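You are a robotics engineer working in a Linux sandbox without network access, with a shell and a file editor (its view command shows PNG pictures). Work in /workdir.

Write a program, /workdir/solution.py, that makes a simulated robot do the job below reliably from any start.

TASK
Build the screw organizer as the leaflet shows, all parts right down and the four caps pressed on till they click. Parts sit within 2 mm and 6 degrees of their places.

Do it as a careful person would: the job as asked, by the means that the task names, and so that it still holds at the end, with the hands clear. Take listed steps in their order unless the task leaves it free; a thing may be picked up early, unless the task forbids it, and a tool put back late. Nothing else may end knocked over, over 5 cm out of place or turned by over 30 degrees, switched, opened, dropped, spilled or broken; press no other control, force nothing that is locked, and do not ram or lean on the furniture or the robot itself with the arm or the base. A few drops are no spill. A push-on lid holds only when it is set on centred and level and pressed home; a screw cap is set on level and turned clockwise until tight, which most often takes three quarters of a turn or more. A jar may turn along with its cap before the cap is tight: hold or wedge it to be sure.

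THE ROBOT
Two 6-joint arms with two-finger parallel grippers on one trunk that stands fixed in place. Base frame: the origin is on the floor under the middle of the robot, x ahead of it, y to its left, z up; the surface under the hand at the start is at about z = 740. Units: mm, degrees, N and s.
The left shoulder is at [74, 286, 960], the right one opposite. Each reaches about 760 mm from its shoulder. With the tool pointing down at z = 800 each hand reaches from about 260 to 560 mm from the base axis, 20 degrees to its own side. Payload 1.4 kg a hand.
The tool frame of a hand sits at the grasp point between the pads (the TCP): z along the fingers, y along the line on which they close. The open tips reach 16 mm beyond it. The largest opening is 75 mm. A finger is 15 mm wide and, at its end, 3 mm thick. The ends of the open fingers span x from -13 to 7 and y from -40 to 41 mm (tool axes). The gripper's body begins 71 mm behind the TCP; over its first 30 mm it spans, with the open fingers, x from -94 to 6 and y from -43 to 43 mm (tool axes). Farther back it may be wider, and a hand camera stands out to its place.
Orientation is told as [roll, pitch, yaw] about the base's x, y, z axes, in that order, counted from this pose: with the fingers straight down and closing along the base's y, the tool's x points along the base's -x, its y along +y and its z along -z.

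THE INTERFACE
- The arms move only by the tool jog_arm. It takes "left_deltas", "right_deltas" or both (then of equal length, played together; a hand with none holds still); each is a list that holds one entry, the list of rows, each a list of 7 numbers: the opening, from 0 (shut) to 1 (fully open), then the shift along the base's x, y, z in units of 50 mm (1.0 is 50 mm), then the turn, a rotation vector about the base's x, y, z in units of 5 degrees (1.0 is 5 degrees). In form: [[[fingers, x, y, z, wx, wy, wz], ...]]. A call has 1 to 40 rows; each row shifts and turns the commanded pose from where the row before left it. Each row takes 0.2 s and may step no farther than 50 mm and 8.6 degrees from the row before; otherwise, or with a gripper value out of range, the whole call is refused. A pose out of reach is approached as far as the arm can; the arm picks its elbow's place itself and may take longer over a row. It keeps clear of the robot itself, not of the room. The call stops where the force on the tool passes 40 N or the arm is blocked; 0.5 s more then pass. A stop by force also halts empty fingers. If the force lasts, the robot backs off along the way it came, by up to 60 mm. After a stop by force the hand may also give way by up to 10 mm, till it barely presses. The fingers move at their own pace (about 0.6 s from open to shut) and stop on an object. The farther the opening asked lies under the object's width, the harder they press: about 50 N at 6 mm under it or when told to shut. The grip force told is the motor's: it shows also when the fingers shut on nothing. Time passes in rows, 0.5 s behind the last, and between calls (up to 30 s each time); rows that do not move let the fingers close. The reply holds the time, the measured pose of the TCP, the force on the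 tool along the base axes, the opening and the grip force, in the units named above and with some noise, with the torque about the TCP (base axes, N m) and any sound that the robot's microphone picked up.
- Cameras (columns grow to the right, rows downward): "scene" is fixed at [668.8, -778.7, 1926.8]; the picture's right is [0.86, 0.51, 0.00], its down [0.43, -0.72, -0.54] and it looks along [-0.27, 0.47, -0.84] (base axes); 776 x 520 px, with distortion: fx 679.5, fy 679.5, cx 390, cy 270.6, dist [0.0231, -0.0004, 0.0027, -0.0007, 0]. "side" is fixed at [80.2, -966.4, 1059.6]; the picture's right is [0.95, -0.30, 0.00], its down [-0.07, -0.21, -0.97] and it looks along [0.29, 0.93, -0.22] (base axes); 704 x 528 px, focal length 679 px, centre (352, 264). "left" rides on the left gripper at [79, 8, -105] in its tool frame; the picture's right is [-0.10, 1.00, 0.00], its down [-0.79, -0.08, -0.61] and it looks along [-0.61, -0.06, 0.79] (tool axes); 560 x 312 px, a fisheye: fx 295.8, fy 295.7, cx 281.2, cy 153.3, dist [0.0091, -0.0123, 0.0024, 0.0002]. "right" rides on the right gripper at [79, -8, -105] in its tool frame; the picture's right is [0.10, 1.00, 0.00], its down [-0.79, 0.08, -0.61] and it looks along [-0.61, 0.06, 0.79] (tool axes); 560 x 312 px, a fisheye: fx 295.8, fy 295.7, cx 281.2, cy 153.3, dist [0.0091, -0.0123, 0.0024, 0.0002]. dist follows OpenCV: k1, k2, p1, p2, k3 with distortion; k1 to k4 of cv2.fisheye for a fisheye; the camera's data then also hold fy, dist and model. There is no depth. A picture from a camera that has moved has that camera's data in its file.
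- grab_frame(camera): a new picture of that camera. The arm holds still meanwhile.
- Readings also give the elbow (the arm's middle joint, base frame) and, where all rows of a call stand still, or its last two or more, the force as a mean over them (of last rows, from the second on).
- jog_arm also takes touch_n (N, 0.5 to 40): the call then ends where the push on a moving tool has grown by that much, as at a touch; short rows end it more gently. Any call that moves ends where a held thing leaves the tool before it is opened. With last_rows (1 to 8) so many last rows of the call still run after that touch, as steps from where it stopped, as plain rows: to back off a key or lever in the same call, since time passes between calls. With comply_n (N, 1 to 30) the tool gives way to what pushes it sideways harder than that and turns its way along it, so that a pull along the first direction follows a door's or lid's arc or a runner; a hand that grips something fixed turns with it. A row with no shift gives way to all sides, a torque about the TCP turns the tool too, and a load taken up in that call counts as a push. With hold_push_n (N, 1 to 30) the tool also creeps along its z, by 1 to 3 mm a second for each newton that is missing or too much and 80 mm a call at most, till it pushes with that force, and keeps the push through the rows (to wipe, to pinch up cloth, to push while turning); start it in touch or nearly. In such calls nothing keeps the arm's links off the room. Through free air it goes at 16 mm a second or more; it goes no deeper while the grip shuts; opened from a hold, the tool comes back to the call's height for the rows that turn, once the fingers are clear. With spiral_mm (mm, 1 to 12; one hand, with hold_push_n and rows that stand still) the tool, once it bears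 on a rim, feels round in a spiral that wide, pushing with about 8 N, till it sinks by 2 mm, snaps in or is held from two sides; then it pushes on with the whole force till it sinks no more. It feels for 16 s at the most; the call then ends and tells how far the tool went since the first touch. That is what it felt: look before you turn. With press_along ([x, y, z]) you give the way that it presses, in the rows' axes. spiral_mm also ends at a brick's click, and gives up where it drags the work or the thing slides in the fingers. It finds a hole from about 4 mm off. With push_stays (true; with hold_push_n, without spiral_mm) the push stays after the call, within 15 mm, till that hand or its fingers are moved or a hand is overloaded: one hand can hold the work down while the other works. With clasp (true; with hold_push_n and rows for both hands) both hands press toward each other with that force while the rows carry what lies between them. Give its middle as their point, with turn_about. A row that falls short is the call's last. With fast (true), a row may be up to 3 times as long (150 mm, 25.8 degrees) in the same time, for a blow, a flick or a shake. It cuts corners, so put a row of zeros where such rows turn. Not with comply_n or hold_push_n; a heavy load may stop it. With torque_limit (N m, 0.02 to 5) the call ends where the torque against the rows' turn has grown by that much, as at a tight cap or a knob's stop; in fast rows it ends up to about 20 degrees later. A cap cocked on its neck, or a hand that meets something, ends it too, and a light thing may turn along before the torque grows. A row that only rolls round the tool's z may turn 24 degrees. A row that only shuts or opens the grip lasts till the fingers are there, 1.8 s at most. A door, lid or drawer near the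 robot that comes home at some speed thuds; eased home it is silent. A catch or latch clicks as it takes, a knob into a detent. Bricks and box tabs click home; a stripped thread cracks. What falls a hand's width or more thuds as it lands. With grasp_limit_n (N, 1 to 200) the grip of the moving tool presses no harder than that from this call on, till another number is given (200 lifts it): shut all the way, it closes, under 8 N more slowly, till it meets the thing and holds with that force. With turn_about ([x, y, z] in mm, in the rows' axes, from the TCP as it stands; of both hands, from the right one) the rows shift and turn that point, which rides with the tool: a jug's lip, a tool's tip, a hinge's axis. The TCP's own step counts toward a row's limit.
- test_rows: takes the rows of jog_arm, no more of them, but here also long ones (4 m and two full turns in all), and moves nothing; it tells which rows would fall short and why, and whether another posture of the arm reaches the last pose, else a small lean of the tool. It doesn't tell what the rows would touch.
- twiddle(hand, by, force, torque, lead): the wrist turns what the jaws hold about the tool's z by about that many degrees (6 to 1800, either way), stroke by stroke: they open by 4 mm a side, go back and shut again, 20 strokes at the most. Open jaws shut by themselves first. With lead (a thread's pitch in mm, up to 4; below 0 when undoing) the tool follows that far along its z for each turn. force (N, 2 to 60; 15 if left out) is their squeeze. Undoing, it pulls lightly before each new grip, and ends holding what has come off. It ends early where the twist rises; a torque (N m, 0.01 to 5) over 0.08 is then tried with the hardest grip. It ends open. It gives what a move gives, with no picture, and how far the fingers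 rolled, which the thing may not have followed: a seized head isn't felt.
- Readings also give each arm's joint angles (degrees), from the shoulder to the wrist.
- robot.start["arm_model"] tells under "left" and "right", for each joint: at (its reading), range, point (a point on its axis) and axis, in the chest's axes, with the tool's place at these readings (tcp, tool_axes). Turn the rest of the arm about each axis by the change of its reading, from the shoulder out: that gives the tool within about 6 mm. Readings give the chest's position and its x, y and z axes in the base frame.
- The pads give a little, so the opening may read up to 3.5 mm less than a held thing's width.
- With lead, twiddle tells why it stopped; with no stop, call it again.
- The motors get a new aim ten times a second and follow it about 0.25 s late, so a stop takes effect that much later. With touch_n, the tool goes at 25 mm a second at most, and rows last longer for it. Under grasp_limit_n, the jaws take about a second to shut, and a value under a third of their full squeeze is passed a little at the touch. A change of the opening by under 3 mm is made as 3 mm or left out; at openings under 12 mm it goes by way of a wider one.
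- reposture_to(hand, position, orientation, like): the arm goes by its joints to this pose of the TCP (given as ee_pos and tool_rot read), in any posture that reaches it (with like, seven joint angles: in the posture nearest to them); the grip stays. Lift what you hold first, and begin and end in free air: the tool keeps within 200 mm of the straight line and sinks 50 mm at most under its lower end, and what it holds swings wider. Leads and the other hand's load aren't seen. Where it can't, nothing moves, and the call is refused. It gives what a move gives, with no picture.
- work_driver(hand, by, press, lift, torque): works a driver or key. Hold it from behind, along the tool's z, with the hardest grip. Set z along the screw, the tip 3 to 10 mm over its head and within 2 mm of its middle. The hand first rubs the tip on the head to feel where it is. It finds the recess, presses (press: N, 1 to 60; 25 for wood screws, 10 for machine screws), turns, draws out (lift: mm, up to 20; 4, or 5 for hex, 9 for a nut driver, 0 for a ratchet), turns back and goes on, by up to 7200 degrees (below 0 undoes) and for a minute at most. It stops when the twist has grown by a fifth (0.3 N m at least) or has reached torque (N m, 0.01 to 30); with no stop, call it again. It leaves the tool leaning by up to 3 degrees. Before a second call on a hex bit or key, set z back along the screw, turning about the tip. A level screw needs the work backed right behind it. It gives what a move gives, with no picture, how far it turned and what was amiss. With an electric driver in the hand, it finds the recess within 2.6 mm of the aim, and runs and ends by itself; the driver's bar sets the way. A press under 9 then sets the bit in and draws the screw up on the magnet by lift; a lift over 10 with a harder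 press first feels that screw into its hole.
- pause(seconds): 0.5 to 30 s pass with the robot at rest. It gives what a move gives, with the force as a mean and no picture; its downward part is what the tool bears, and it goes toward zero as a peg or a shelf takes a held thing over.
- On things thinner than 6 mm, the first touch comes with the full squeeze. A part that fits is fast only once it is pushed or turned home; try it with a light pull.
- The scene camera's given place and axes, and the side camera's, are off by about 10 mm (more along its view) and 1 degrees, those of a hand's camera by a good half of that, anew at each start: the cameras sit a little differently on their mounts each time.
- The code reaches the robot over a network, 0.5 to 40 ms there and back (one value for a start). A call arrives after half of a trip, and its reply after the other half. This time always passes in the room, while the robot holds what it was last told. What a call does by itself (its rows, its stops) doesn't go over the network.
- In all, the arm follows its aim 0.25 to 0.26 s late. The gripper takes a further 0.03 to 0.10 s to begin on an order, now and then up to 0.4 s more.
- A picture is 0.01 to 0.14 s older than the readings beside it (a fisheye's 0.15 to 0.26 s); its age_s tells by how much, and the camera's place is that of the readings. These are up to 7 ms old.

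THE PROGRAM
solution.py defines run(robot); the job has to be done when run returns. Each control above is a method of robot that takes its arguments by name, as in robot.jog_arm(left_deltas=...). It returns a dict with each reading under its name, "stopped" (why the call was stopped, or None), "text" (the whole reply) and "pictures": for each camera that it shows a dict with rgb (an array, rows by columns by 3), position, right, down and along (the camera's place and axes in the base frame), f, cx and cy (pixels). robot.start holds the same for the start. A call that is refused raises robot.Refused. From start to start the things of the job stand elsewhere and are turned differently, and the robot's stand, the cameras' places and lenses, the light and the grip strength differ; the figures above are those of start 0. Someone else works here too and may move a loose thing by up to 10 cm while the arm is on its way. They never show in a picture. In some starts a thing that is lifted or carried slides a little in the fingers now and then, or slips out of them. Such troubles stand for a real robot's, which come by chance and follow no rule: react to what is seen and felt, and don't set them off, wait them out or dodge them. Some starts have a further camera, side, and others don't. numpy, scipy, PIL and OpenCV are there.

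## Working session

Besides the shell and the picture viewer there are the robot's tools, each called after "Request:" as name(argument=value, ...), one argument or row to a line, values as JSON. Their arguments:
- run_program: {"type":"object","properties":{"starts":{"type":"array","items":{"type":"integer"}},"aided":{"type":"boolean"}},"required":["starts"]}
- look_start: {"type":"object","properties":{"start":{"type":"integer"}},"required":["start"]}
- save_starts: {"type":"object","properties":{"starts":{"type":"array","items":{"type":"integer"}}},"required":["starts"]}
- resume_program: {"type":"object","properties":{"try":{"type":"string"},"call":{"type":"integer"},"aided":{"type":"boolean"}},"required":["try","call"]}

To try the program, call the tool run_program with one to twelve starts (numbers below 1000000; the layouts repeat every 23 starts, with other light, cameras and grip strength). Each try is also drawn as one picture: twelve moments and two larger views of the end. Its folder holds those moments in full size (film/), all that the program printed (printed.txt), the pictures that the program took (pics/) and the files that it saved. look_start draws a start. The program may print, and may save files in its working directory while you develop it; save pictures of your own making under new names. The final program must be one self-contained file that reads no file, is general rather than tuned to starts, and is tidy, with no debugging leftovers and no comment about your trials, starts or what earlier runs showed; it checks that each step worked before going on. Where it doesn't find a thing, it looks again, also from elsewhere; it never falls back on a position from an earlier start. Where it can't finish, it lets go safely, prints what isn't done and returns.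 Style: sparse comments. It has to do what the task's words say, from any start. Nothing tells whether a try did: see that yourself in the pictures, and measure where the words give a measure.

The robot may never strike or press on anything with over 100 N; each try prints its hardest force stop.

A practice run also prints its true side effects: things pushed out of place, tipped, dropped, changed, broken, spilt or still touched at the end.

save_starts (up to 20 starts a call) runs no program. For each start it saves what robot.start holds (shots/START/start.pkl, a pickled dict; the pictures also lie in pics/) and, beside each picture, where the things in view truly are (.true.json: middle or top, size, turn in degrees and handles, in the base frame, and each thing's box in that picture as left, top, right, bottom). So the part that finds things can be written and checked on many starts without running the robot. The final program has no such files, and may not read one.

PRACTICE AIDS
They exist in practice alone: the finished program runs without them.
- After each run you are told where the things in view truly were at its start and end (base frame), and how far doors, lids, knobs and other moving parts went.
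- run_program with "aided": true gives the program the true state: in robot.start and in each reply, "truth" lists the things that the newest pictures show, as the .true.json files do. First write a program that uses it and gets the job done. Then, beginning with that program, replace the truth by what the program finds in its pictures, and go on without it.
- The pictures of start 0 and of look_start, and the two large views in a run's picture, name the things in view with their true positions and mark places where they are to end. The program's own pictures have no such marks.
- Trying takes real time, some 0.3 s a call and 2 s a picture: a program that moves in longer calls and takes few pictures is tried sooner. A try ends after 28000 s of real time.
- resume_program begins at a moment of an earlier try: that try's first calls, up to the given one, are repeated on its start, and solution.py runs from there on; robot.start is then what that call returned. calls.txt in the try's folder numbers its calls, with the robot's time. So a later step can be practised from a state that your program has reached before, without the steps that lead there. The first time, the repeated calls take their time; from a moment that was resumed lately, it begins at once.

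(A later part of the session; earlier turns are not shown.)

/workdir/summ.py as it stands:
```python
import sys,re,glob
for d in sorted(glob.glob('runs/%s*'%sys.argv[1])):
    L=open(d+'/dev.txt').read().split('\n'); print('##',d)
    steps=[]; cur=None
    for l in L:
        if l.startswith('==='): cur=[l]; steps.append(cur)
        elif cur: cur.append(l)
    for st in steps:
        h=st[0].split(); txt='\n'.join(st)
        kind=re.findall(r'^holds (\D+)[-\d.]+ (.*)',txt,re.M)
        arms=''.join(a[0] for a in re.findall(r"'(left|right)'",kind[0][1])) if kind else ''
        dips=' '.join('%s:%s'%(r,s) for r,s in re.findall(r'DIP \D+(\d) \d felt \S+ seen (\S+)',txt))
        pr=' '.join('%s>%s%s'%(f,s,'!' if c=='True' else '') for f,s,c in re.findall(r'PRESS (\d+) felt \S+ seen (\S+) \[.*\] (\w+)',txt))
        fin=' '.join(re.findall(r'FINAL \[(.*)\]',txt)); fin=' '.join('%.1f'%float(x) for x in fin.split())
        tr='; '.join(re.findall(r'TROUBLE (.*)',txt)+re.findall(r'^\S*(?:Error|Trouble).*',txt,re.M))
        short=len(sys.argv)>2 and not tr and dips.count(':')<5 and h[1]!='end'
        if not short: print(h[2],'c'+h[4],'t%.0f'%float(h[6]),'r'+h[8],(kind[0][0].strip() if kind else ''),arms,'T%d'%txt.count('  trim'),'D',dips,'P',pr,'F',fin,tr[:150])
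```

Request:
run_program(
  starts=[145,148,158,160,155,139,153,157,144,154,142,151],
)

```text
start 145: the program ran to its end; ended at 1713 s after 1250 calls; force stops 0; side effects: none; picture: runs/026_start145/film.png
truly, at the start (base frame, mm): corner post middle [411.0, -270.0, 775.0], turned -50.0 degrees; corner post middle [376.0, -317.0, 775.0], turned -169.0 degrees; corner post middle [718.0, 123.0, 775.0], turned 177.0 degrees; corner post middle [678.0, 43.0, 775.0], turned 84.0 degrees; long wall middle [632.0, 90.0, 778.0], turned -90.0 degrees; long wall middle [574.0, 90.0, 778.0], turned -90.0 degrees; short wall middle [516.0, 90.0, 778.0], turned -90.0 degrees; short wall middle [458.0, 90.0, 778.0], turned -90.0 degrees; long divider middle [574.0, -530.0, 777.0], turned -90.0 degrees; cross divider middle [458.0, -530.0, 775.0], turned -90.0 degrees; long divider middle [632.0, -530.0, 777.0], turned -90.0 degrees; cross divider middle [516.0, -530.0, 775.0], turned -90.0 degrees; post cap middle [458.0, -388.0, 762.0], turned -90.0 degrees; post cap middle [516.0, -388.0, 762.0], turned -90.0 degrees; post cap middle [574.0, -388.0, 762.0], turned -90.0 degrees; post cap middle [670.0, -321.0, 751.0], turned 174.0 degrees
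truly, at the end (base frame, mm): corner post middle [437.0, -121.0, 790.0], turned -90.0 degrees; corner post middle [578.0, -321.0, 790.0], turned 89.0 degrees; corner post middle [437.0, -321.0, 790.0], turned 0.0 degrees; corner post middle [578.0, -121.0, 790.0], turned -180.0 degrees; long wall middle [578.0, -221.0, 796.0], turned -90.0 degrees; long wall middle [437.0, -221.0, 796.0], turned -90.0 degrees; short wall middle [508.0, -321.0, 796.0], turned -180.0 degrees; short wall middle [508.0, -121.0, 796.0], turned 180.0 degrees; long divider middle [485.0, -221.0, 791.0], turned 90.0 degrees; cross divider middle [507.0, -188.0, 793.0], turned 0.0 degrees; long divider middle [530.0, -221.0, 791.0], turned 90.0 degrees; cross divider middle [507.0, -254.0, 793.0], turned 0.0 degrees; post cap middle [437.0, -121.0, 828.0], turned 121.0 degrees; post cap middle [437.0, -321.0, 828.0], turned -78.0 degrees; post cap middle [578.0, -321.0, 828.0], turned -93.0 degrees; post cap middle [578.0, -121.0, 828.0], turned 123.0 degrees
Trying again: the long divider does not go in
home 16

start 148: the program ran to its end; ended at 1605 s after 1136 calls; force stops 0; side effects: none; picture: runs/026_start148/film.png
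truly, at the start (base frame, mm): corner post middle [401.0, -246.0, 775.0], turned -129.0 degrees; corner post middle [398.0, 144.0, 775.0], turned 155.0 degrees; corner post middle [669.0, 42.0, 775.0], turned -163.0 degrees; corner post middle [716.0, 18.0, 775.0], turned -154.0 degrees; long wall middle [632.0, 90.0, 778.0], turned -90.0 degrees; long wall middle [574.0, 90.0, 778.0], turned -90.0 degrees; short wall middle [516.0, 90.0, 778.0], turned -90.0 degrees; short wall middle [458.0, 90.0, 778.0], turned -90.0 degrees; long divider middle [574.0, -530.0, 777.0], turned -90.0 degrees; cross divider middle [458.0, -530.0, 775.0], turned -90.0 degrees; long divider middle [632.0, -530.0, 777.0], turned -90.0 degrees; cross divider middle [516.0, -530.0, 775.0], turned -90.0 degrees; post cap middle [409.0, -436.0, 751.0], turned 87.0 degrees; post cap middle [516.0, -388.0, 762.0], turned -90.0 degrees; post cap middle [574.0, -388.0, 762.0], turned -90.0 degrees; post cap middle [678.0, -367.0, 751.0], turned 172.0 degrees
truly, at the end (base frame, mm): corner post middle [440.0, -323.0, 790.0], turned 0.0 degrees; corner post middle [580.0, -323.0, 790.0], turned 90.0 degrees; corner post middle [580.0, -123.0, 790.0], turned 180.0 degrees; corner post middle [440.0, -123.0, 790.0], turned -90.0 degrees; long wall middle [580.0, -223.0, 796.0], turned -90.0 degrees; long wall middle [440.0, -223.0, 796.0], turned -90.0 degrees; short wall middle [510.0, -323.0, 796.0], turned -180.0 degrees; short wall middle [510.0, -123.0, 796.0], turned 180.0 degrees; long divider middle [532.0, -222.0, 791.0], turned 90.0 degrees; cross divider middle [509.0, -189.0, 793.0], turned 0.0 degrees; long divider middle [487.0, -223.0, 791.0], turned 90.0 degrees; cross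 divider middle [509.0, -255.0, 793.0], turned 0.0 degrees; post cap middle [440.0, -323.0, 828.0], turned -50.0 degrees; post cap middle [580.0, -323.0, 828.0], turned -115.0 degrees; post cap middle [440.0, -123.0, 828.0], turned 103.0 degrees; post cap middle [580.0, -123.0, 828.0], turned 137.0 degrees
Trying again: no free way for the right arm
Trying again: the long wall jams between the posts
Trying again: the long wall jams between the posts
home 16

start 158: the program ran to its end; ended at 2121 s after 1799 calls; force stops 0; side effects: none; picture: runs/026_start158/film.png
truly, at the start (base frame, mm): corner post middle [370.0, -391.0, 775.0], turned -85.0 degrees; corner post middle [383.0, -265.0, 775.0], turned -46.0 degrees; corner post middle [574.0, -52.0, 785.0], turned -90.0 degrees; corner post middle [687.0, -8.0, 775.0], turned 126.0 degrees; long wall middle [632.0, 90.0, 778.0], turned -90.0 degrees; long wall middle [574.0, 90.0, 778.0], turned -90.0 degrees; short wall middle [516.0, 90.0, 778.0], turned -90.0 degrees; short wall middle [458.0, 90.0, 778.0], turned -90.0 degrees; long divider middle [574.0, -530.0, 777.0], turned -90.0 degrees; cross divider middle [458.0, -530.0, 775.0], turned -90.0 degrees; long divider middle [632.0, -530.0, 777.0], turned -90.0 degrees; cross divider middle [516.0, -530.0, 775.0], turned -90.0 degrees; post cap middle [392.0, -340.0, 751.0], turned -68.0 degrees; post cap middle [487.0, -419.0, 760.0], turned -94.0 degrees; post cap middle [574.0, -388.0, 762.0], turned -90.0 degrees; post cap middle [682.0, -302.0, 751.0], turned 27.0 degrees
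truly, at the end (base frame, mm): corner post middle [437.0, -323.0, 790.0], turned 0.0 degrees; corner post middle [438.0, -123.0, 790.0], turned -90.0 degrees; corner post middle [578.0, -124.0, 790.0], turned -180.0 degrees; corner post middle [577.0, -324.0, 790.0], turned 90.0 degrees; long wall middle [578.0, -224.0, 796.0], turned -90.0 degrees; long wall middle [538.0, 87.0, 778.0], turned -90.0 degrees; short wall middle [480.0, 87.0, 778.0], turned -90.0 degrees; short wall middle [422.0, 88.0, 778.0], turned -90.0 degrees; long divider middle [484.0, -223.0, 791.0], turned 90.0 degrees; cross divider middle [506.0, -256.0, 793.0], turned 0.0 degrees; long divider middle [529.0, -223.0, 791.0], turned 90.0 degrees; cross divider middle [507.0, -190.0, 793.0], turned 0.0 degrees; post cap middle [478.0, -392.0, 762.0], turned -86.0 degrees; post cap middle [448.0, -422.0, 760.0], turned -94.0 degrees; post cap middle [535.0, -391.0, 762.0], turned -90.0 degrees; post cap middle [420.0, -391.0, 762.0], turned -160.0 degrees
Trying again: the long wall does not go in
Trying again: the long wall does not go in
Trying again: the long wall is held up
Trying again: no free way back for the left arm
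Trying again: no free way for the left arm
Trying again: the long wall is held up
Trying again: no free way back for the left arm
Trying again: the long wall has slid in the hand
Trying again: the long wall does not go in
Trying again: the long wall jams between the posts
Trying again: the long wall has slid in the hand
home 8

start 160: the program ran to its end; ended at 1896 s after 1275 calls; force stops 0; side effects: none; picture: runs/026_start160/film.png
truly, at the start (base frame, mm): corner post middle [514.0, 93.0, 784.0], turned 21.0 degrees; corner post middle [391.0, -222.0, 775.0], turned 49.0 degrees; corner post middle [691.0, 183.0, 775.0], turned 69.0 degrees; corner post middle [699.0, 54.0, 752.0], turned 72.0 degrees; long wall middle [632.0, 190.0, 778.0], turned -90.0 degrees; long wall middle [574.0, 190.0, 778.0], turned -90.0 degrees; short wall middle [516.0, 190.0, 778.0], turned -90.0 degrees; short wall middle [458.0, 190.0, 778.0], turned -90.0 degrees; long divider middle [574.0, -430.0, 777.0], turned -90.0 degrees; cross divider middle [458.0, -430.0, 775.0], turned -90.0 degrees; long divider middle [632.0, -430.0, 777.0], turned -90.0 degrees; cross divider middle [516.0, -430.0, 775.0], turned -90.0 degrees; post cap middle [420.0, -271.0, 751.0], turned 125.0 degrees; post cap middle [516.0, -288.0, 762.0], turned -90.0 degrees; post cap middle [574.0, -288.0, 762.0], turned -90.0 degrees; post cap middle [632.0, -288.0, 762.0], turned -90.0 degrees
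truly, at the end (base frame, mm): corner post middle [438.0, -21.0, 790.0], turned -89.0 degrees; corner post middle [580.0, -220.0, 790.0], turned 91.0 degrees; corner post middle [579.0, -20.0, 790.0], turned -180.0 degrees; corner post middle [440.0, -221.0, 790.0], turned 1.0 degrees; long wall middle [579.0, -119.0, 796.0], turned 90.0 degrees; long wall middle [439.0, -121.0, 796.0], turned -90.0 degrees; short wall middle [508.0, -21.0, 796.0], turned 1.0 degrees; short wall middle [510.0, -220.0, 796.0], turned -180.0 degrees; long divider middle [487.0, -121.0, 791.0], turned -90.0 degrees; cross divider middle [509.0, -87.0, 793.0], turned 1.0 degrees; long divider middle [532.0, -120.0, 791.0], turned 91.0 degrees; cross divider middle [509.0, -153.0, 793.0], turned 1.0 degrees; post cap middle [440.0, -221.0, 828.0], turned -137.0 degrees; post cap middle [438.0, -21.0, 828.0], turned 123.0 degrees; post cap middle [579.0, -20.0, 828.0], turned -80.0 degrees; post cap middle [580.0, -220.0, 828.0], turned -123.0 degrees
Trying again: the left hand has met something
Trying again: the corner post has shifted
Trying again: the corner post is not where it was
Trying again: the fingers did not close on the corner post
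Trying again: the long wall has slid in the hand
Trying again: the long wall has slid in the hand
Trying again: the long wall has a neighbour out of place
Trying again: the long wall is held up
home 16

start 155: the program ran to its end; ended at 1174 s after 785 calls; force stops 0; side effects: none; picture: runs/026_start155/film.png
truly, at the start (base frame, mm): corner post middle [339.0, 204.0, 761.0], turned -114.0 degrees; corner post middle [207.0, 302.0, 752.0], turned -93.0 degrees; corner post middle [572.0, 263.0, 775.0], turned -77.0 degrees; corner post middle [519.0, 177.0, 775.0], turned 162.0 degrees; long wall middle [482.0, 290.0, 778.0], turned -90.0 degrees; long wall middle [424.0, 290.0, 778.0], turned -90.0 degrees; short wall middle [366.0, 290.0, 778.0], turned -90.0 degrees; short wall middle [308.0, 291.0, 778.0], turned -90.0 degrees; long divider middle [424.0, -330.0, 777.0], turned -90.0 degrees; cross divider middle [308.0, -330.0, 775.0], turned -90.0 degrees; long divider middle [482.0, -330.0, 777.0], turned -90.0 degrees; cross divider middle [366.0, -330.0, 775.0], turned -90.0 degrees; post cap middle [224.0, -259.0, 751.0], turned 149.0 degrees; post cap middle [366.0, -188.0, 762.0], turned -90.0 degrees; post cap middle [424.0, -188.0, 762.0], turned -90.0 degrees; post cap middle [531.0, -165.0, 751.0], turned 152.0 degrees
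truly, at the end (base frame, mm): corner post middle [465.0, -120.0, 790.0], turned 90.0 degrees; corner post middle [325.0, -120.0, 790.0], turned 0.0 degrees; corner post middle [465.0, 80.0, 790.0], turned -179.0 degrees; corner post middle [325.0, 80.0, 790.0], turned -90.0 degrees; long wall middle [325.0, -20.0, 796.0], turned -90.0 degrees; long wall middle [465.0, -20.0, 796.0], turned -90.0 degrees; short wall middle [395.0, -120.0, 796.0], turned -180.0 degrees; short wall middle [395.0, 79.0, 796.0], turned 0.0 degrees; long divider middle [372.0, -20.0, 791.0], turned 90.0 degrees; cross divider middle [394.0, -53.0, 793.0], turned 0.0 degrees; long divider middle [417.0, -20.0, 791.0], turned 90.0 degrees; cross divider middle [394.0, 13.0, 793.0], turned 0.0 degrees; post cap middle [465.0, 80.0, 828.0], turned -175.0 degrees; post cap middle [465.0, -120.0, 828.0], turned -157.0 degrees; post cap middle [325.0, -120.0, 828.0], turned -68.0 degrees; post cap middle [325.0, 80.0, 828.0], turned 166.0 degrees
home 16

start 139: the program ran to its end; ended at 1193 s after 859 calls; force stops 0; side effects: none; picture: runs/026_start139/film.png
truly, at the start (base frame, mm): corner post middle [335.0, 280.0, 775.0], turned -55.0 degrees; corner post middle [318.0, 218.0, 775.0], turned -136.0 degrees; corner post middle [674.0, 363.0, 775.0], turned -144.0 degrees; corner post middle [633.0, 208.0, 775.0], turned 93.0 degrees; long wall middle [582.0, 340.0, 778.0], turned -90.0 degrees; long wall middle [524.0, 340.0, 778.0], turned -90.0 degrees; short wall middle [466.0, 340.0, 778.0], turned -90.0 degrees; short wall middle [408.0, 340.0, 778.0], turned -90.0 degrees; long divider middle [524.0, -280.0, 777.0], turned -90.0 degrees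; cross divider middle [408.0, -280.0, 775.0], turned -90.0 degrees; long divider middle [582.0, -280.0, 777.0], turned -90.0 degrees; cross divider middle [466.0, -280.0, 775.0], turned -90.0 degrees; post cap middle [330.0, -171.0, 751.0], turned 134.0 degrees; post cap middle [467.0, -167.0, 760.0], turned -118.0 degrees; post cap middle [524.0, -138.0, 762.0], turned -90.0 degrees; post cap middle [636.0, -101.0, 751.0], turned 52.0 degrees
truly, at the end (base frame, mm): corner post middle [425.0, -70.0, 790.0], turned 0.0 degrees; corner post middle [425.0, 130.0, 790.0], turned -90.0 degrees; corner post middle [565.0, 130.0, 790.0], turned -179.0 degrees; corner post middle [565.0, -70.0, 790.0], turned 90.0 degrees; long wall middle [425.0, 30.0, 796.0], turned 90.0 degrees; long wall middle [565.0, 30.0, 796.0], turned 90.0 degrees; short wall middle [495.0, 130.0, 796.0], turned 179.0 degrees; short wall middle [495.0, -70.0, 796.0], turned -180.0 degrees; long divider middle [517.0, 30.0, 791.0], turned 90.0 degrees; cross divider middle [494.0, -3.0, 793.0], turned 1.0 degrees; long divider middle [472.0, 29.0, 791.0], turned -90.0 degrees; cross divider middle [494.0, 63.0, 793.0], turned 1.0 degrees; post cap middle [565.0, 130.0, 828.0], turned 44.0 degrees; post cap middle [565.0, -70.0, 828.0], turned -178.0 degrees; post cap middle [425.0, -70.0, 828.0], turned -69.0 degrees; post cap middle [425.0, 130.0, 828.0], turned 63.0 degrees
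home 16

start 153: the program ran to its end; ended at 1592 s after 1107 calls; force stops 0; side effects: none; picture: runs/026_start153/film.png
truly, at the start (base frame, mm): corner post middle [632.0, -25.0, 756.0], turned 28.0 degrees; corner post middle [324.0, 147.0, 775.0], turned -41.0 degrees; corner post middle [655.0, 332.0, 775.0], turned -31.0 degrees; corner post middle [630.0, 246.0, 775.0], turned -125.0 degrees; long wall middle [582.0, 340.0, 778.0], turned -90.0 degrees; long wall middle [524.0, 340.0, 778.0], turned -90.0 degrees; short wall middle [466.0, 340.0, 778.0], turned -90.0 degrees; short wall middle [408.0, 340.0, 778.0], turned -90.0 degrees; long divider middle [524.0, -280.0, 777.0], turned -90.0 degrees; cross divider middle [408.0, -280.0, 775.0], turned -90.0 degrees; long divider middle [582.0, -280.0, 777.0], turned -90.0 degrees; cross divider middle [466.0, -280.0, 775.0], turned -90.0 degrees; post cap middle [353.0, -184.0, 751.0], turned -121.0 degrees; post cap middle [466.0, -138.0, 762.0], turned -90.0 degrees; post cap middle [524.0, -138.0, 762.0], turned -90.0 degrees; post cap middle [652.0, -78.0, 755.0], turned 168.0 degrees
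truly, at the end (base frame, mm): corner post middle [565.0, 130.0, 790.0], turned -180.0 degrees; corner post middle [565.0, -70.0, 790.0], turned 90.0 degrees; corner post middle [425.0, -70.0, 790.0], turned 0.0 degrees; corner post middle [425.0, 130.0, 790.0], turned -90.0 degrees; long wall middle [425.0, 30.0, 796.0], turned 90.0 degrees; long wall middle [565.0, 30.0, 796.0], turned -90.0 degrees; short wall middle [496.0, -71.0, 796.0], turned -180.0 degrees; short wall middle [495.0, 130.0, 796.0], turned 180.0 degrees; long divider middle [517.0, 30.0, 791.0], turned -90.0 degrees; cross divider middle [495.0, -3.0, 793.0], turned -179.0 degrees; long divider middle [472.0, 29.0, 791.0], turned -90.0 degrees; cross divider middle [495.0, 63.0, 793.0], turned -179.0 degrees; post cap middle [565.0, 130.0, 828.0], turned -79.0 degrees; post cap middle [425.0, -70.0, 828.0], turned -78.0 degrees; post cap middle [565.0, -70.0, 828.0], turned -101.0 degrees; post cap middle [425.0, 130.0, 828.0], turned -124.0 degrees
Trying again: the long wall jams on its way down
Trying again: the long wall has slid in the hand
Trying again: the long wall is held up
Trying again: the left arm was stopped: stopped in row 8 (left hand): the held thing left the tool; the commanded pose is now the measured one
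home 16

start 157: the program ran to its end; ended at 1242 s after 832 calls; force stops 0; side effects: none; picture: runs/026_start157/film.png
truly, at the start (base frame, mm): corner post middle [334.0, 271.0, 775.0], turned -86.0 degrees; corner post middle [431.0, 438.0, 784.0], turned 140.0 degrees; corner post middle [656.0, 324.0, 752.0], turned -93.0 degrees; corner post middle [630.0, 212.0, 775.0], turned 38.0 degrees; long wall middle [582.0, 340.0, 778.0], turned -90.0 degrees; long wall middle [524.0, 340.0, 778.0], turned -90.0 degrees; short wall middle [466.0, 340.0, 778.0], turned -90.0 degrees; short wall middle [408.0, 340.0, 778.0], turned -90.0 degrees; long divider middle [524.0, -280.0, 777.0], turned -90.0 degrees; cross divider middle [408.0, -280.0, 775.0], turned -90.0 degrees; long divider middle [582.0, -280.0, 777.0], turned -90.0 degrees; cross divider middle [466.0, -280.0, 775.0], turned -90.0 degrees; post cap middle [352.0, -141.0, 751.0], turned -46.0 degrees; post cap middle [466.0, -138.0, 762.0], turned -90.0 degrees; post cap middle [524.0, -138.0, 762.0], turned -90.0 degrees; post cap middle [627.0, -137.0, 751.0], turned 75.0 degrees
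truly, at the end (base frame, mm): corner post middle [565.0, 130.0, 790.0], turned -180.0 degrees; corner post middle [425.0, 130.0, 790.0], turned -90.0 degrees; corner post middle [565.0, -70.0, 790.0], turned 90.0 degrees; corner post middle [425.0, -70.0, 790.0], turned 0.0 degrees; long wall middle [424.0, 30.0, 796.0], turned 90.0 degrees; long wall middle [565.0, 31.0, 796.0], turned 90.0 degrees; short wall middle [495.0, 130.0, 796.0], turned -180.0 degrees; short wall middle [495.0, -70.0, 796.0], turned -180.0 degrees; long divider middle [517.0, 29.0, 791.0], turned 90.0 degrees; cross divider middle [494.0, 63.0, 793.0], turned -180.0 degrees; long divider middle [472.0, 29.0, 791.0], turned -90.0 degrees; cross divider middle [494.0, -4.0, 793.0], turned 180.0 degrees; post cap middle [565.0, 130.0, 828.0], turned 118.0 degrees; post cap middle [425.0, -70.0, 828.0], turned -81.0 degrees; post cap middle [425.0, 130.0, 828.0], turned -63.0 degrees; post cap middle [565.0, -70.0, 828.0], turned -99.0 degrees
home 16

start 144: the program ran to its end; ended at 1346 s after 962 calls; force stops 0; side effects: none; picture: runs/026_start144/film.png
truly, at the start (base frame, mm): corner post middle [277.0, 296.0, 752.0], turned -170.0 degrees; corner post middle [280.0, 126.0, 775.0], turned 78.0 degrees; corner post middle [609.0, 220.0, 752.0], turned 64.0 degrees; corner post middle [603.0, 158.0, 752.0], turned 92.0 degrees; long wall middle [532.0, 240.0, 778.0], turned -90.0 degrees; long wall middle [474.0, 240.0, 778.0], turned -90.0 degrees; short wall middle [416.0, 240.0, 778.0], turned -90.0 degrees; short wall middle [358.0, 240.0, 778.0], turned -90.0 degrees; long divider middle [474.0, -380.0, 777.0], turned -90.0 degrees; cross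 divider middle [358.0, -380.0, 775.0], turned -90.0 degrees; long divider middle [532.0, -380.0, 777.0], turned -90.0 degrees; cross divider middle [416.0, -380.0, 775.0], turned -90.0 degrees; post cap middle [306.0, -305.0, 751.0], turned 33.0 degrees; post cap middle [415.0, -263.0, 760.0], turned 1.0 degrees; post cap middle [485.0, -215.0, 760.0], turned -173.0 degrees; post cap middle [532.0, -238.0, 762.0], turned -90.0 degrees
truly, at the end (base frame, mm): corner post middle [375.0, -170.0, 790.0], turned 0.0 degrees; corner post middle [515.0, 30.0, 790.0], turned 180.0 degrees; corner post middle [375.0, 30.0, 790.0], turned -90.0 degrees; corner post middle [515.0, -170.0, 790.0], turned 90.0 degrees; long wall middle [515.0, -71.0, 796.0], turned 90.0 degrees; long wall middle [375.0, -70.0, 796.0], turned -90.0 degrees; short wall middle [445.0, 30.0, 796.0], turned -1.0 degrees; short wall middle [444.0, -170.0, 796.0], turned 180.0 degrees; long divider middle [468.0, -71.0, 791.0], turned 90.0 degrees; cross divider middle [445.0, -103.0, 793.0], turned 0.0 degrees; long divider middle [423.0, -70.0, 791.0], turned -90.0 degrees; cross divider middle [445.0, -37.0, 793.0], turned 0.0 degrees; post cap middle [375.0, -170.0, 828.0], turned 129.0 degrees; post cap middle [515.0, 30.0, 828.0], turned 91.0 degrees; post cap middle [515.0, -170.0, 828.0], turned -169.0 degrees; post cap middle [375.0, 30.0, 828.0], turned -42.0 degrees
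home 16

start 154: the program ran to its end; ended at 1196 s after 871 calls; force stops 0; side effects: none; picture: runs/026_start154/film.png
truly, at the start (base frame, mm): corner post middle [358.0, 248.0, 775.0], turned 92.0 degrees; corner post middle [416.0, 439.0, 784.0], turned 126.0 degrees; corner post middle [524.0, 198.0, 785.0], turned -90.0 degrees; corner post middle [654.0, 297.0, 752.0], turned 170.0 degrees; long wall middle [582.0, 340.0, 778.0], turned -90.0 degrees; long wall middle [524.0, 340.0, 778.0], turned -90.0 degrees; short wall middle [466.0, 340.0, 778.0], turned -90.0 degrees; short wall middle [408.0, 340.0, 778.0], turned -90.0 degrees; long divider middle [524.0, -280.0, 777.0], turned -90.0 degrees; cross divider middle [408.0, -280.0, 775.0], turned -90.0 degrees; long divider middle [582.0, -280.0, 777.0], turned -90.0 degrees; cross divider middle [466.0, -280.0, 775.0], turned -90.0 degrees; post cap middle [335.0, -195.0, 751.0], turned -145.0 degrees; post cap middle [466.0, -138.0, 762.0], turned -90.0 degrees; post cap middle [524.0, -138.0, 762.0], turned -90.0 degrees; post cap middle [582.0, -138.0, 762.0], turned -90.0 degrees
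truly, at the end (base frame, mm): corner post middle [425.0, -70.0, 790.0], turned 0.0 degrees; corner post middle [425.0, 130.0, 790.0], turned -90.0 degrees; corner post middle [565.0, 130.0, 790.0], turned 180.0 degrees; corner post middle [565.0, -70.0, 790.0], turned 90.0 degrees; long wall middle [425.0, 30.0, 796.0], turned 90.0 degrees; long wall middle [565.0, 30.0, 796.0], turned 90.0 degrees; short wall middle [495.0, -70.0, 796.0], turned -180.0 degrees; short wall middle [496.0, 130.0, 796.0], turned -180.0 degrees; long divider middle [518.0, 29.0, 791.0], turned 90.0 degrees; cross divider middle [495.0, 63.0, 793.0], turned 180.0 degrees; long divider middle [473.0, 29.0, 791.0], turned -90.0 degrees; cross divider middle [495.0, -4.0, 793.0], turned 180.0 degrees; post cap middle [565.0, 130.0, 828.0], turned -131.0 degrees; post cap middle [425.0, -70.0, 828.0], turned -86.0 degrees; post cap middle [425.0, 130.0, 828.0], turned -49.0 degrees; post cap middle [565.0, -70.0, 828.0], turned -117.0 degrees
Trying again: the long wall has slid in the hand
home 16

start 142: the program ran to its end; ended at 1362 s after 919 calls; force stops 0; side effects: none; picture: runs/026_start142/film.png
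truly, at the start (base frame, mm): corner post middle [338.0, 320.0, 775.0], turned -65.0 degrees; corner post middle [352.0, 206.0, 775.0], turned -60.0 degrees; corner post middle [670.0, 218.0, 752.0], turned 93.0 degrees; corner post middle [647.0, 275.0, 775.0], turned 43.0 degrees; long wall middle [582.0, 340.0, 778.0], turned -90.0 degrees; long wall middle [524.0, 340.0, 778.0], turned -90.0 degrees; short wall middle [466.0, 340.0, 778.0], turned -90.0 degrees; short wall middle [408.0, 340.0, 778.0], turned -90.0 degrees; long divider middle [524.0, -280.0, 777.0], turned -90.0 degrees; cross divider middle [408.0, -280.0, 775.0], turned -90.0 degrees; long divider middle [582.0, -280.0, 777.0], turned -90.0 degrees; cross divider middle [466.0, -280.0, 775.0], turned -90.0 degrees; post cap middle [363.0, -202.0, 751.0], turned 139.0 degrees; post cap middle [470.0, -182.0, 760.0], turned -104.0 degrees; post cap middle [524.0, -138.0, 762.0], turned -90.0 degrees; post cap middle [633.0, -106.0, 751.0], turned -135.0 degrees
truly, at the end (base frame, mm): corner post middle [425.0, 130.0, 790.0], turned -90.0 degrees; corner post middle [565.0, 130.0, 790.0], turned -180.0 degrees; corner post middle [565.0, -70.0, 790.0], turned 90.0 degrees; corner post middle [425.0, -70.0, 790.0], turned 0.0 degrees; long wall middle [425.0, 30.0, 796.0], turned 90.0 degrees; long wall middle [565.0, 30.0, 796.0], turned 90.0 degrees; short wall middle [495.0, 130.0, 796.0], turned 180.0 degrees; short wall middle [496.0, -70.0, 796.0], turned -180.0 degrees; long divider middle [517.0, 30.0, 791.0], turned -90.0 degrees; cross divider middle [494.0, -3.0, 793.0], turned -179.0 degrees; long divider middle [472.0, 29.0, 791.0], turned -90.0 degrees; cross divider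 middle [494.0, 63.0, 793.0], turned -179.0 degrees; post cap middle [565.0, 130.0, 828.0], turned -12.0 degrees; post cap middle [565.0, -70.0, 828.0], turned -112.0 degrees; post cap middle [425.0, -70.0, 828.0], turned 103.0 degrees; post cap middle [425.0, 130.0, 828.0], turned 50.0 degrees
home 16

start 151: the program ran to its end; ended at 1057 s after 794 calls; force stops 0; side effects: none; picture: runs/026_start151/film.png
truly, at the start (base frame, mm): corner post middle [403.0, 386.0, 784.0], turned 55.0 degrees; corner post middle [428.0, 182.0, 784.0], turned 100.0 degrees; corner post middle [612.0, 274.0, 775.0], turned -4.0 degrees; corner post middle [588.0, 193.0, 775.0], turned -176.0 degrees; long wall middle [532.0, 290.0, 778.0], turned -90.0 degrees; long wall middle [474.0, 290.0, 778.0], turned -90.0 degrees; short wall middle [416.0, 290.0, 778.0], turned -90.0 degrees; short wall middle [358.0, 290.0, 778.0], turned -90.0 degrees; long divider middle [474.0, -330.0, 777.0], turned -90.0 degrees; cross divider middle [358.0, -330.0, 775.0], turned -90.0 degrees; long divider middle [532.0, -330.0, 777.0], turned -90.0 degrees; cross divider middle [416.0, -330.0, 775.0], turned -90.0 degrees; post cap middle [320.0, -181.0, 751.0], turned -172.0 degrees; post cap middle [416.0, -188.0, 762.0], turned -90.0 degrees; post cap middle [474.0, -188.0, 762.0], turned -90.0 degrees; post cap middle [619.0, -167.0, 751.0], turned 169.0 degrees
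truly, at the end (base frame, mm): corner post middle [375.0, -120.0, 790.0], turned 0.0 degrees; corner post middle [515.0, -120.0, 790.0], turned 90.0 degrees; corner post middle [375.0, 80.0, 790.0], turned -91.0 degrees; corner post middle [515.0, 80.0, 790.0], turned 180.0 degrees; long wall middle [515.0, -20.0, 796.0], turned 90.0 degrees; long wall middle [375.0, -20.0, 796.0], turned -90.0 degrees; short wall middle [444.0, -120.0, 796.0], turned -180.0 degrees; short wall middle [445.0, 80.0, 796.0], turned 0.0 degrees; long divider middle [467.0, -21.0, 791.0], turned 90.0 degrees; cross divider middle [444.0, -53.0, 793.0], turned -1.0 degrees; long divider middle [422.0, -19.0, 791.0], turned 90.0 degrees; cross divider middle [444.0, 13.0, 793.0], turned -2.0 degrees; post cap middle [515.0, 80.0, 828.0], turned -7.0 degrees; post cap middle [515.0, -120.0, 828.0], turned -150.0 degrees; post cap middle [375.0, -120.0, 828.0], turned -82.0 degrees; post cap middle [375.0, 80.0, 828.0], turned -169.0 degrees
home 16
```

```bash
cd /workdir; python summ.py 026 short 2>&1 | cut -c1-260; cat seg.py; for s in 145 148 160; do tail -25 runs/026_start$s/dev.txt | grep -E "haul|drag|SLID|kit|TEXT" | cut -c1-150; done
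```

```text
## runs/026_start139
16 c859 t1193 r4138   T0 D  P  F  
## runs/026_start142
8 c405 t580 r2143 long wall l T19 D 0:5.1 1:0.9 1:0.4 1:0.0 1:5.0 P 4>-1.2 F 0.2 -2.1 -0.2 0.3 -0.2 -0.2 
16 c919 t1362 r4561   T0 D  P  F  
## runs/026_start144
7 c349 t645 r2244 cross divider r T67 D 0:4.6 1:-3.0 1:-2.2 1:-2.3 1:-1.3 1:4.3 P 4>-0.2 F 0.4 -0.2 -0.1 -0.2 0.2 -0.6 
8 c497 t778 r2823 long wall l T30 D 0:1.3 0:1.4 0:2.1 0:7.1 1:4.7 P 4>-1.6 F 0.4 -1.7 -0.8 -0.1 -0.6 -0.3 
9 c595 t886 r3270 long wall l T21 D 0:1.9 0:1.9 0:2.0 0:1.7 0:1.8 0:1.8 0:5.9 1:6.7 P 4>-0.9 F -0.8 -0.8 -0.1 0.2 -1.0 0.3 
16 c962 t1346 r4669   T0 D  P  F  
## runs/026_start145
4 c300 t542 r1889 long divider r T22 D 0:0.6 0:0.6 0:0.7 0:0.7 0:0.7 0:0.7 0:2.6 P 4>-0.3 F -0.1 1.1 0.2 0.0 1.1 -0.1 
5 c427 t695 r2439 long divider r T17 D 0:0.6 0:0.7 0:0.9 0:1.1 0:1.0 0:1.1 0:0.1 0:0.0 0:0.4 0:1.2 0:0.9 0:1.9 P  F  the long divider does not go in
8 c651 t955 r3496 long wall lr T74 D 0:6.7 1:0.2 1:1.4 1:1.3 1:0.6 1:1.2 1:0.8 1:0.4 1:-0.0 1:-1.3 1:6.0 P 4>-1.2 F 0.1 2.0 -0.3 -0.2 0.1 0.1 
16 c1250 t1712 r6085   T0 D  P  F  
## runs/026_start148
5 c313 t501 r1778 long divider r T14 D 0:-0.5 0:-0.6 0:-0.5 0:-0.4 0:3.6 P 4>-0.1 F 0.3 0.2 -0.4 -0.1 1.4 0.0 
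8 c473 t688 r2415 long wall lr T13 D 0:6.4 1:0.8 1:1.5 P  F  the long wall jams between the posts
6 c546 t808 r2824 long wall r T24 D 0:3.9 1:1.8 1:1.8 P  F  the long wall jams between the posts
9 c696 t1004 r3667 long wall r T29 D 0:5.8 1:-1.1 1:-2.0 1:-0.9 1:-1.6 1:-1.1 1:-1.9 1:4.4 P 4>-0.8 F -0.5 1.2 0.2 -0.1 -0.6 0.1 
16 c1136 t1605 r5456   T0 D  P  F  
## runs/026_start151
16 c794 t1057 r3720   T0 D  P  F  
## runs/026_start153
8 c503 t795 r2776 long wall l T40 D 0:1.4 0:1.5 0:1.3 0:2.4 1:0.9 1:1.4 P 4>15.4 9>14.9 15>15.5 F  the long wall jams on its way down
6 c632 t928 r3412 long wall l T0 D  P  F  the long wall has slid in the hand
8 c646 t968 r3525 long wall l T13 D  P  F  the long wall is held up
9 c760 t1122 r4002 long wall l T0 D  P  F  the left arm was stopped: stopped in row 8 (left hand): the held thing left the tool; the commanded pose is now the measured one
16 c1107 t1592 r5243   T0 D  P  F  
## runs/026_start154
8 c452 t609 r2222 long wall l T7 D 0:6.2 P  F  the long wall has slid in the hand
16 c871 t1196 r4145   T0 D  P  F  
## runs/026_start155
16 c785 t1174 r4101   T0 D  P  F  
## runs/026_start157
16 c832 t1242 r4356   T0 D  P  F  
## runs/026_start158
4 c285 t444 r1565 long divider r T19 D 0:0.3 0:-0.1 0:0.4 0:0.4 0:0.5 0:0.2 0:0.3 0:0.0 0:3.1 P 4>-0.5 F -0.3 0.7 0.1 -0.0 -0.8 0.2 
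8 c553 t791 r2698 long wall lr T75 D 0:0.5 0:0.5 0:-0.3 0:-0.7 0:0.1 0:-0.7 0:-0.0 0:0.0 0:0.1 0:0.4 0:0.2 0:0.3 P  F  the long wall does not go in
6 c755 t1005 r3506 long wall r T143 D 0:4.4 1:-3.9 1:-4.1 1:-3.7 1:-4.0 1:-2.4 1:-1.7 1:-3.5 1:-2.2 1:-3.9 1:-3.5 1:-3.5 1:-0.5 P  F  the long wall does not go in
6 c1037 t1251 r4567 long wall rl T69 D 0:6.3 1:-4.5 1:-4.1 1:-4.7 1:-4.9 1:0.4 1:0.5 1:-1.8 1:-1.5 1:-0.6 1:0.5 P  F  the long wall is held up
6 c1228 t1474 r5314   T0 D  P  F  no free way back for the left arm
6 c1232 t1485 r5341 long wall l T0 D  P  F  no free way for the left arm
8 c1242 t1512 r5408 long wall l T47 D 0:3.0 1:-3.5 1:-3.6 P  F  the long wall is held up
6 c1343 t1607 r5773   T0 D  P  F  no free way back for the left arm
6 c1348 t1619 r5806 long wall lr T18 D  P  F  the long wall has slid in the hand
8 c1408 t1716 r6063 long wall r T38 D 0:6.3 1:0.2 1:-0.3 1:0.2 1:-0.3 1:0.3 1:-0.5 1:0.8 1:0.4 1:1.3 1:0.9 1:1.5 1:1.4 P  F  the long wall does not go in
6 c1539 t1836 r6481 long wall r T20 D 0:7.1 1:0.6 1:2.3 P  F  the long wall jams between the posts
6 c1616 t1910 r6775 long wall r T44 D 0:0.4 0:0.2 0:1.3 0:0.4 P  F  the long wall has slid in the hand
8 c1799 t2121 r7504   T0 D  P  F  
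## runs/026_start160
2 c140 t289 r1194 corner post lr T4 D  P  F  the left hand has met something
2 c156 t320 r1260 corner post l T0 D  P  F  the corner post has shifted
3 c218 t462 r1648 corner post lr T0 D  P  F  the corner post is not where it was
3 c233 t502 r1721 corner post lr T5 D  P  F  the fingers did not close on the corner post
8 c559 t963 r3104 long wall lr T34 D 0:8.6 1:-0.1 1:0.2 1:6.5 P 4>15.6 F  the long wall has slid in the hand
8 c677 t1114 r3752 long wall - r T0 D  P  F  the long wall has slid in the hand
8 c685 t1132 r3793 long wall - r T13 D 0:10.4 P  F  the long wall has a neighbour out of place
6 c724 t1169 r3920 long wall r T45 D 0:4.0 1:1.2 1:1.2 P  F  the long wall is held up
16 c1275 t1896 r6086   T0 D  P  F  
import sys,re
d,a,b=sys.argv[1],int(sys.argv[2]),int(sys.argv[3]); drop=sys.argv[4].split(',') if len(sys.argv)>4 else ['trim','cam ','lineup']
on=False
for l in open('runs/%s/dev.txt'%d):
    if l.startswith('==='): on=a<=int(l.split()[4])<=b
    if on and not any(k and l.strip().startswith(k) for k in drop): print(re.sub(r' +',' ',l.rstrip()).replace('[ ','[').replace(' ]',']')[:220])
  drag 14 [ 1.17 -1.95 -2.57] [ 27.72 -43.08 -30.77] [-12.15   0.67  11.75] 13.9
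  drag 16 [ 1.72 -2.19 -2.69] [ 30.66 -48.45 -33.8 ] [-13.58   2.31  12.65] 13.9
  drag 18 [ 2.07 -2.42 -2.91] [ 34.11 -53.39 -36.07] [-17.05  -1.43  14.76] 13.9
  drag 20 [ 2.49 -2.77 -2.97] [ 37.14 -58.19 -38.66] [-16.16   2.81  15.45] 13.9
  drag 22 [ 3.1  -3.09 -2.97] [ 40.14 -62.98 -40.87] [-17.2    3.24  16.57] 13.9
kit [ 1.14 -0.13 -0.    0.    0.   -0.13] q 0.75 n 1144
KIT SLID
  haul grip -1.504855214174802 right [-90.   355.    25.59] [ 0.82  0.   -0.57] [59.61 59.13 76.44  9.87 44.61 44.28]
  haul [ 0.1   0.25  1.17  0.22  0.25 -0.07] 13.9
  drag 12 [ 0.65 -1.48 -2.19] [ 22.56 -35.19 -26.47] [-8.36  2.01  8.21] 13.9
  drag 14 [ 1.04 -2.04 -2.71] [ 27.77 -42.87 -30.68] [-11.71   0.63  11.72] 13.9
  drag 16 [ 1.62 -2.53 -2.91] [ 30.79 -48.04 -33.47] [-13.     3.    12.47] 13.9
  drag 18 [ 2.02 -2.72 -3.03] [ 34.26 -53.07 -35.89] [-14.5    1.97  13.77] 13.9
  drag 20 [ 2.59 -3.08 -3.18] [ 37.33 -57.77 -38.12] [-15.41   4.16  14.74] 13.9
  drag 22 [ 3.05 -3.19 -3.34] [ 40.51 -62.83 -40.44] [-17.55   2.84  16.37] 13.9
  drag 24 [ 3.5  -3.75 -3.49] [ 43.45 -67.61 -42.99] [-18.78   2.23  17.54] 13.9
  haul [-0.73 -0.43  0.22 -0.03  0.44  0.01] 13.9
  drag 12 [ 0.12 -0.78 -1.58] [ 22.97 -35.14 -26.15] [-9.26 -1.31  9.11] 13.9
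  drag 14 [ 0.48 -1.41 -1.9 ] [ 27.8  -43.2  -30.58] [-10.9    2.08  10.6 ] 13.9
  drag 16 [ 1.   -1.81 -2.08] [ 30.77 -48.67 -33.39] [-11.93   4.    12.45] 13.9
  drag 18 [ 1.41 -2.18 -2.31] [ 34.16 -53.5  -35.64] [-14.14   2.93  14.08] 13.9
  drag 20 [ 1.92 -2.58 -2.48] [ 37.27 -58.32 -37.93] [-16.3    1.92  15.71] 13.9
  drag 22 [ 2.32 -3.26 -3.17] [ 40.39 -63.12 -39.86] [-18.42   0.2   16.61] 13.9
  drag 24 [ 2.71 -3.64 -3.28] [ 43.58 -67.93 -42.36] [-19.48   0.82  16.98] 13.9
kit [ 1.13 -0.34  0.   -0.   -0.   -0.04] q 0.74 n 917
  haul grip -1.3284165961323335 right [-90.   355.    25.59] [ 0.82  0.   -0.57] [60.65 59.05 76.79  8.64 47.39 45.24]
  haul [ 0.26 -0.32  0.48  0.03 -0.05 -0.12] 13.9
  drag 12 [-0.02 -0.76 -1.73] [ 22.44 -34.98 -26.4 ] [-9.69 -1.58  8.28] 13.9
  drag 14 [ 0.68 -1.44 -1.93] [ 27.18 -43.2  -30.88] [-11.76  -1.01  10.83] 13.9
  drag 16 [ 1.06 -1.92 -2.14] [ 30.5  -48.71 -33.63] [-12.66   2.97  12.27] 13.9
  drag 18 [ 1.4  -2.41 -2.63] [ 33.77 -53.51 -35.73] [-15.67  -0.19  13.8 ] 13.9
  drag 20 [ 1.85 -2.74 -2.7 ] [ 36.99 -58.29 -38.25] [-15.6    2.93  14.58] 13.9
  drag 22 [ 2.06 -3.19 -3.49] [ 40.07 -63.5  -40.18] [-18.55  -0.78  16.71] 13.9
  drag 14 [ 0.92 -1.94 -3.68] [ 28.22 -43.07 -33.04] [-12.77  -1.81  12.84] 13.9
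  drag 16 [ 1.37 -2.38 -4.01] [ 31.87 -48.35 -35.78] [-13.82   2.83  14.63] 13.9
  drag 18 [ 1.52 -2.85 -4.24] [ 35.64 -53.2  -38.24] [-15.37  -0.54  15.15] 13.9
  drag 20 [ 1.97 -3.3  -4.5 ] [ 38.64 -58.17 -40.46] [-16.58   0.76  15.8 ] 13.9
  drag 22 [ 2.21 -3.55 -4.68] [ 42.1  -63.36 -42.99] [-17.69   1.31  16.55] 13.9
kit [ 0.85 -0.34  0.    0.    0.   -0.  ] q 0.79 n 1015
  haul grip 0.04669574964594503 right [-90.   265.    25.59] [ 0.82  0.   -0.57] [61.68 58.76 76.38  8.67 45.33 49.26]
  haul [ 0.18  0.39 -0.15  0.31  0.26  0.11] 13.9
  drag 12 [ 1.84 -2.51 -2.55] [ 23.48 -35.19 -27.07] [-8.29  3.1   8.09] 13.9
  drag 14 [ 2.31 -3.11 -3.21] [ 28.6  -42.74 -31.8 ] [-11.52   1.76  11.69] 13.9
  drag 16 [ 2.55 -3.34 -3.58] [ 32.34 -48.28 -34.54] [-12.19   4.1   13.44] 13.9
  drag 18 [ 2.81 -3.75 -3.9 ] [ 35.71 -52.93 -37.04] [-14.36   1.64  14.4 ] 13.9
  drag 20 [ 3.24 -4.26 -4.03] [ 38.91 -57.78 -39.67] [-15.74   3.19  15.32] 13.9
  drag 22 [ 3.68 -4.72 -4.4 ] [ 42.14 -62.78 -41.65] [-17.7    0.81  16.43] 13.9
```

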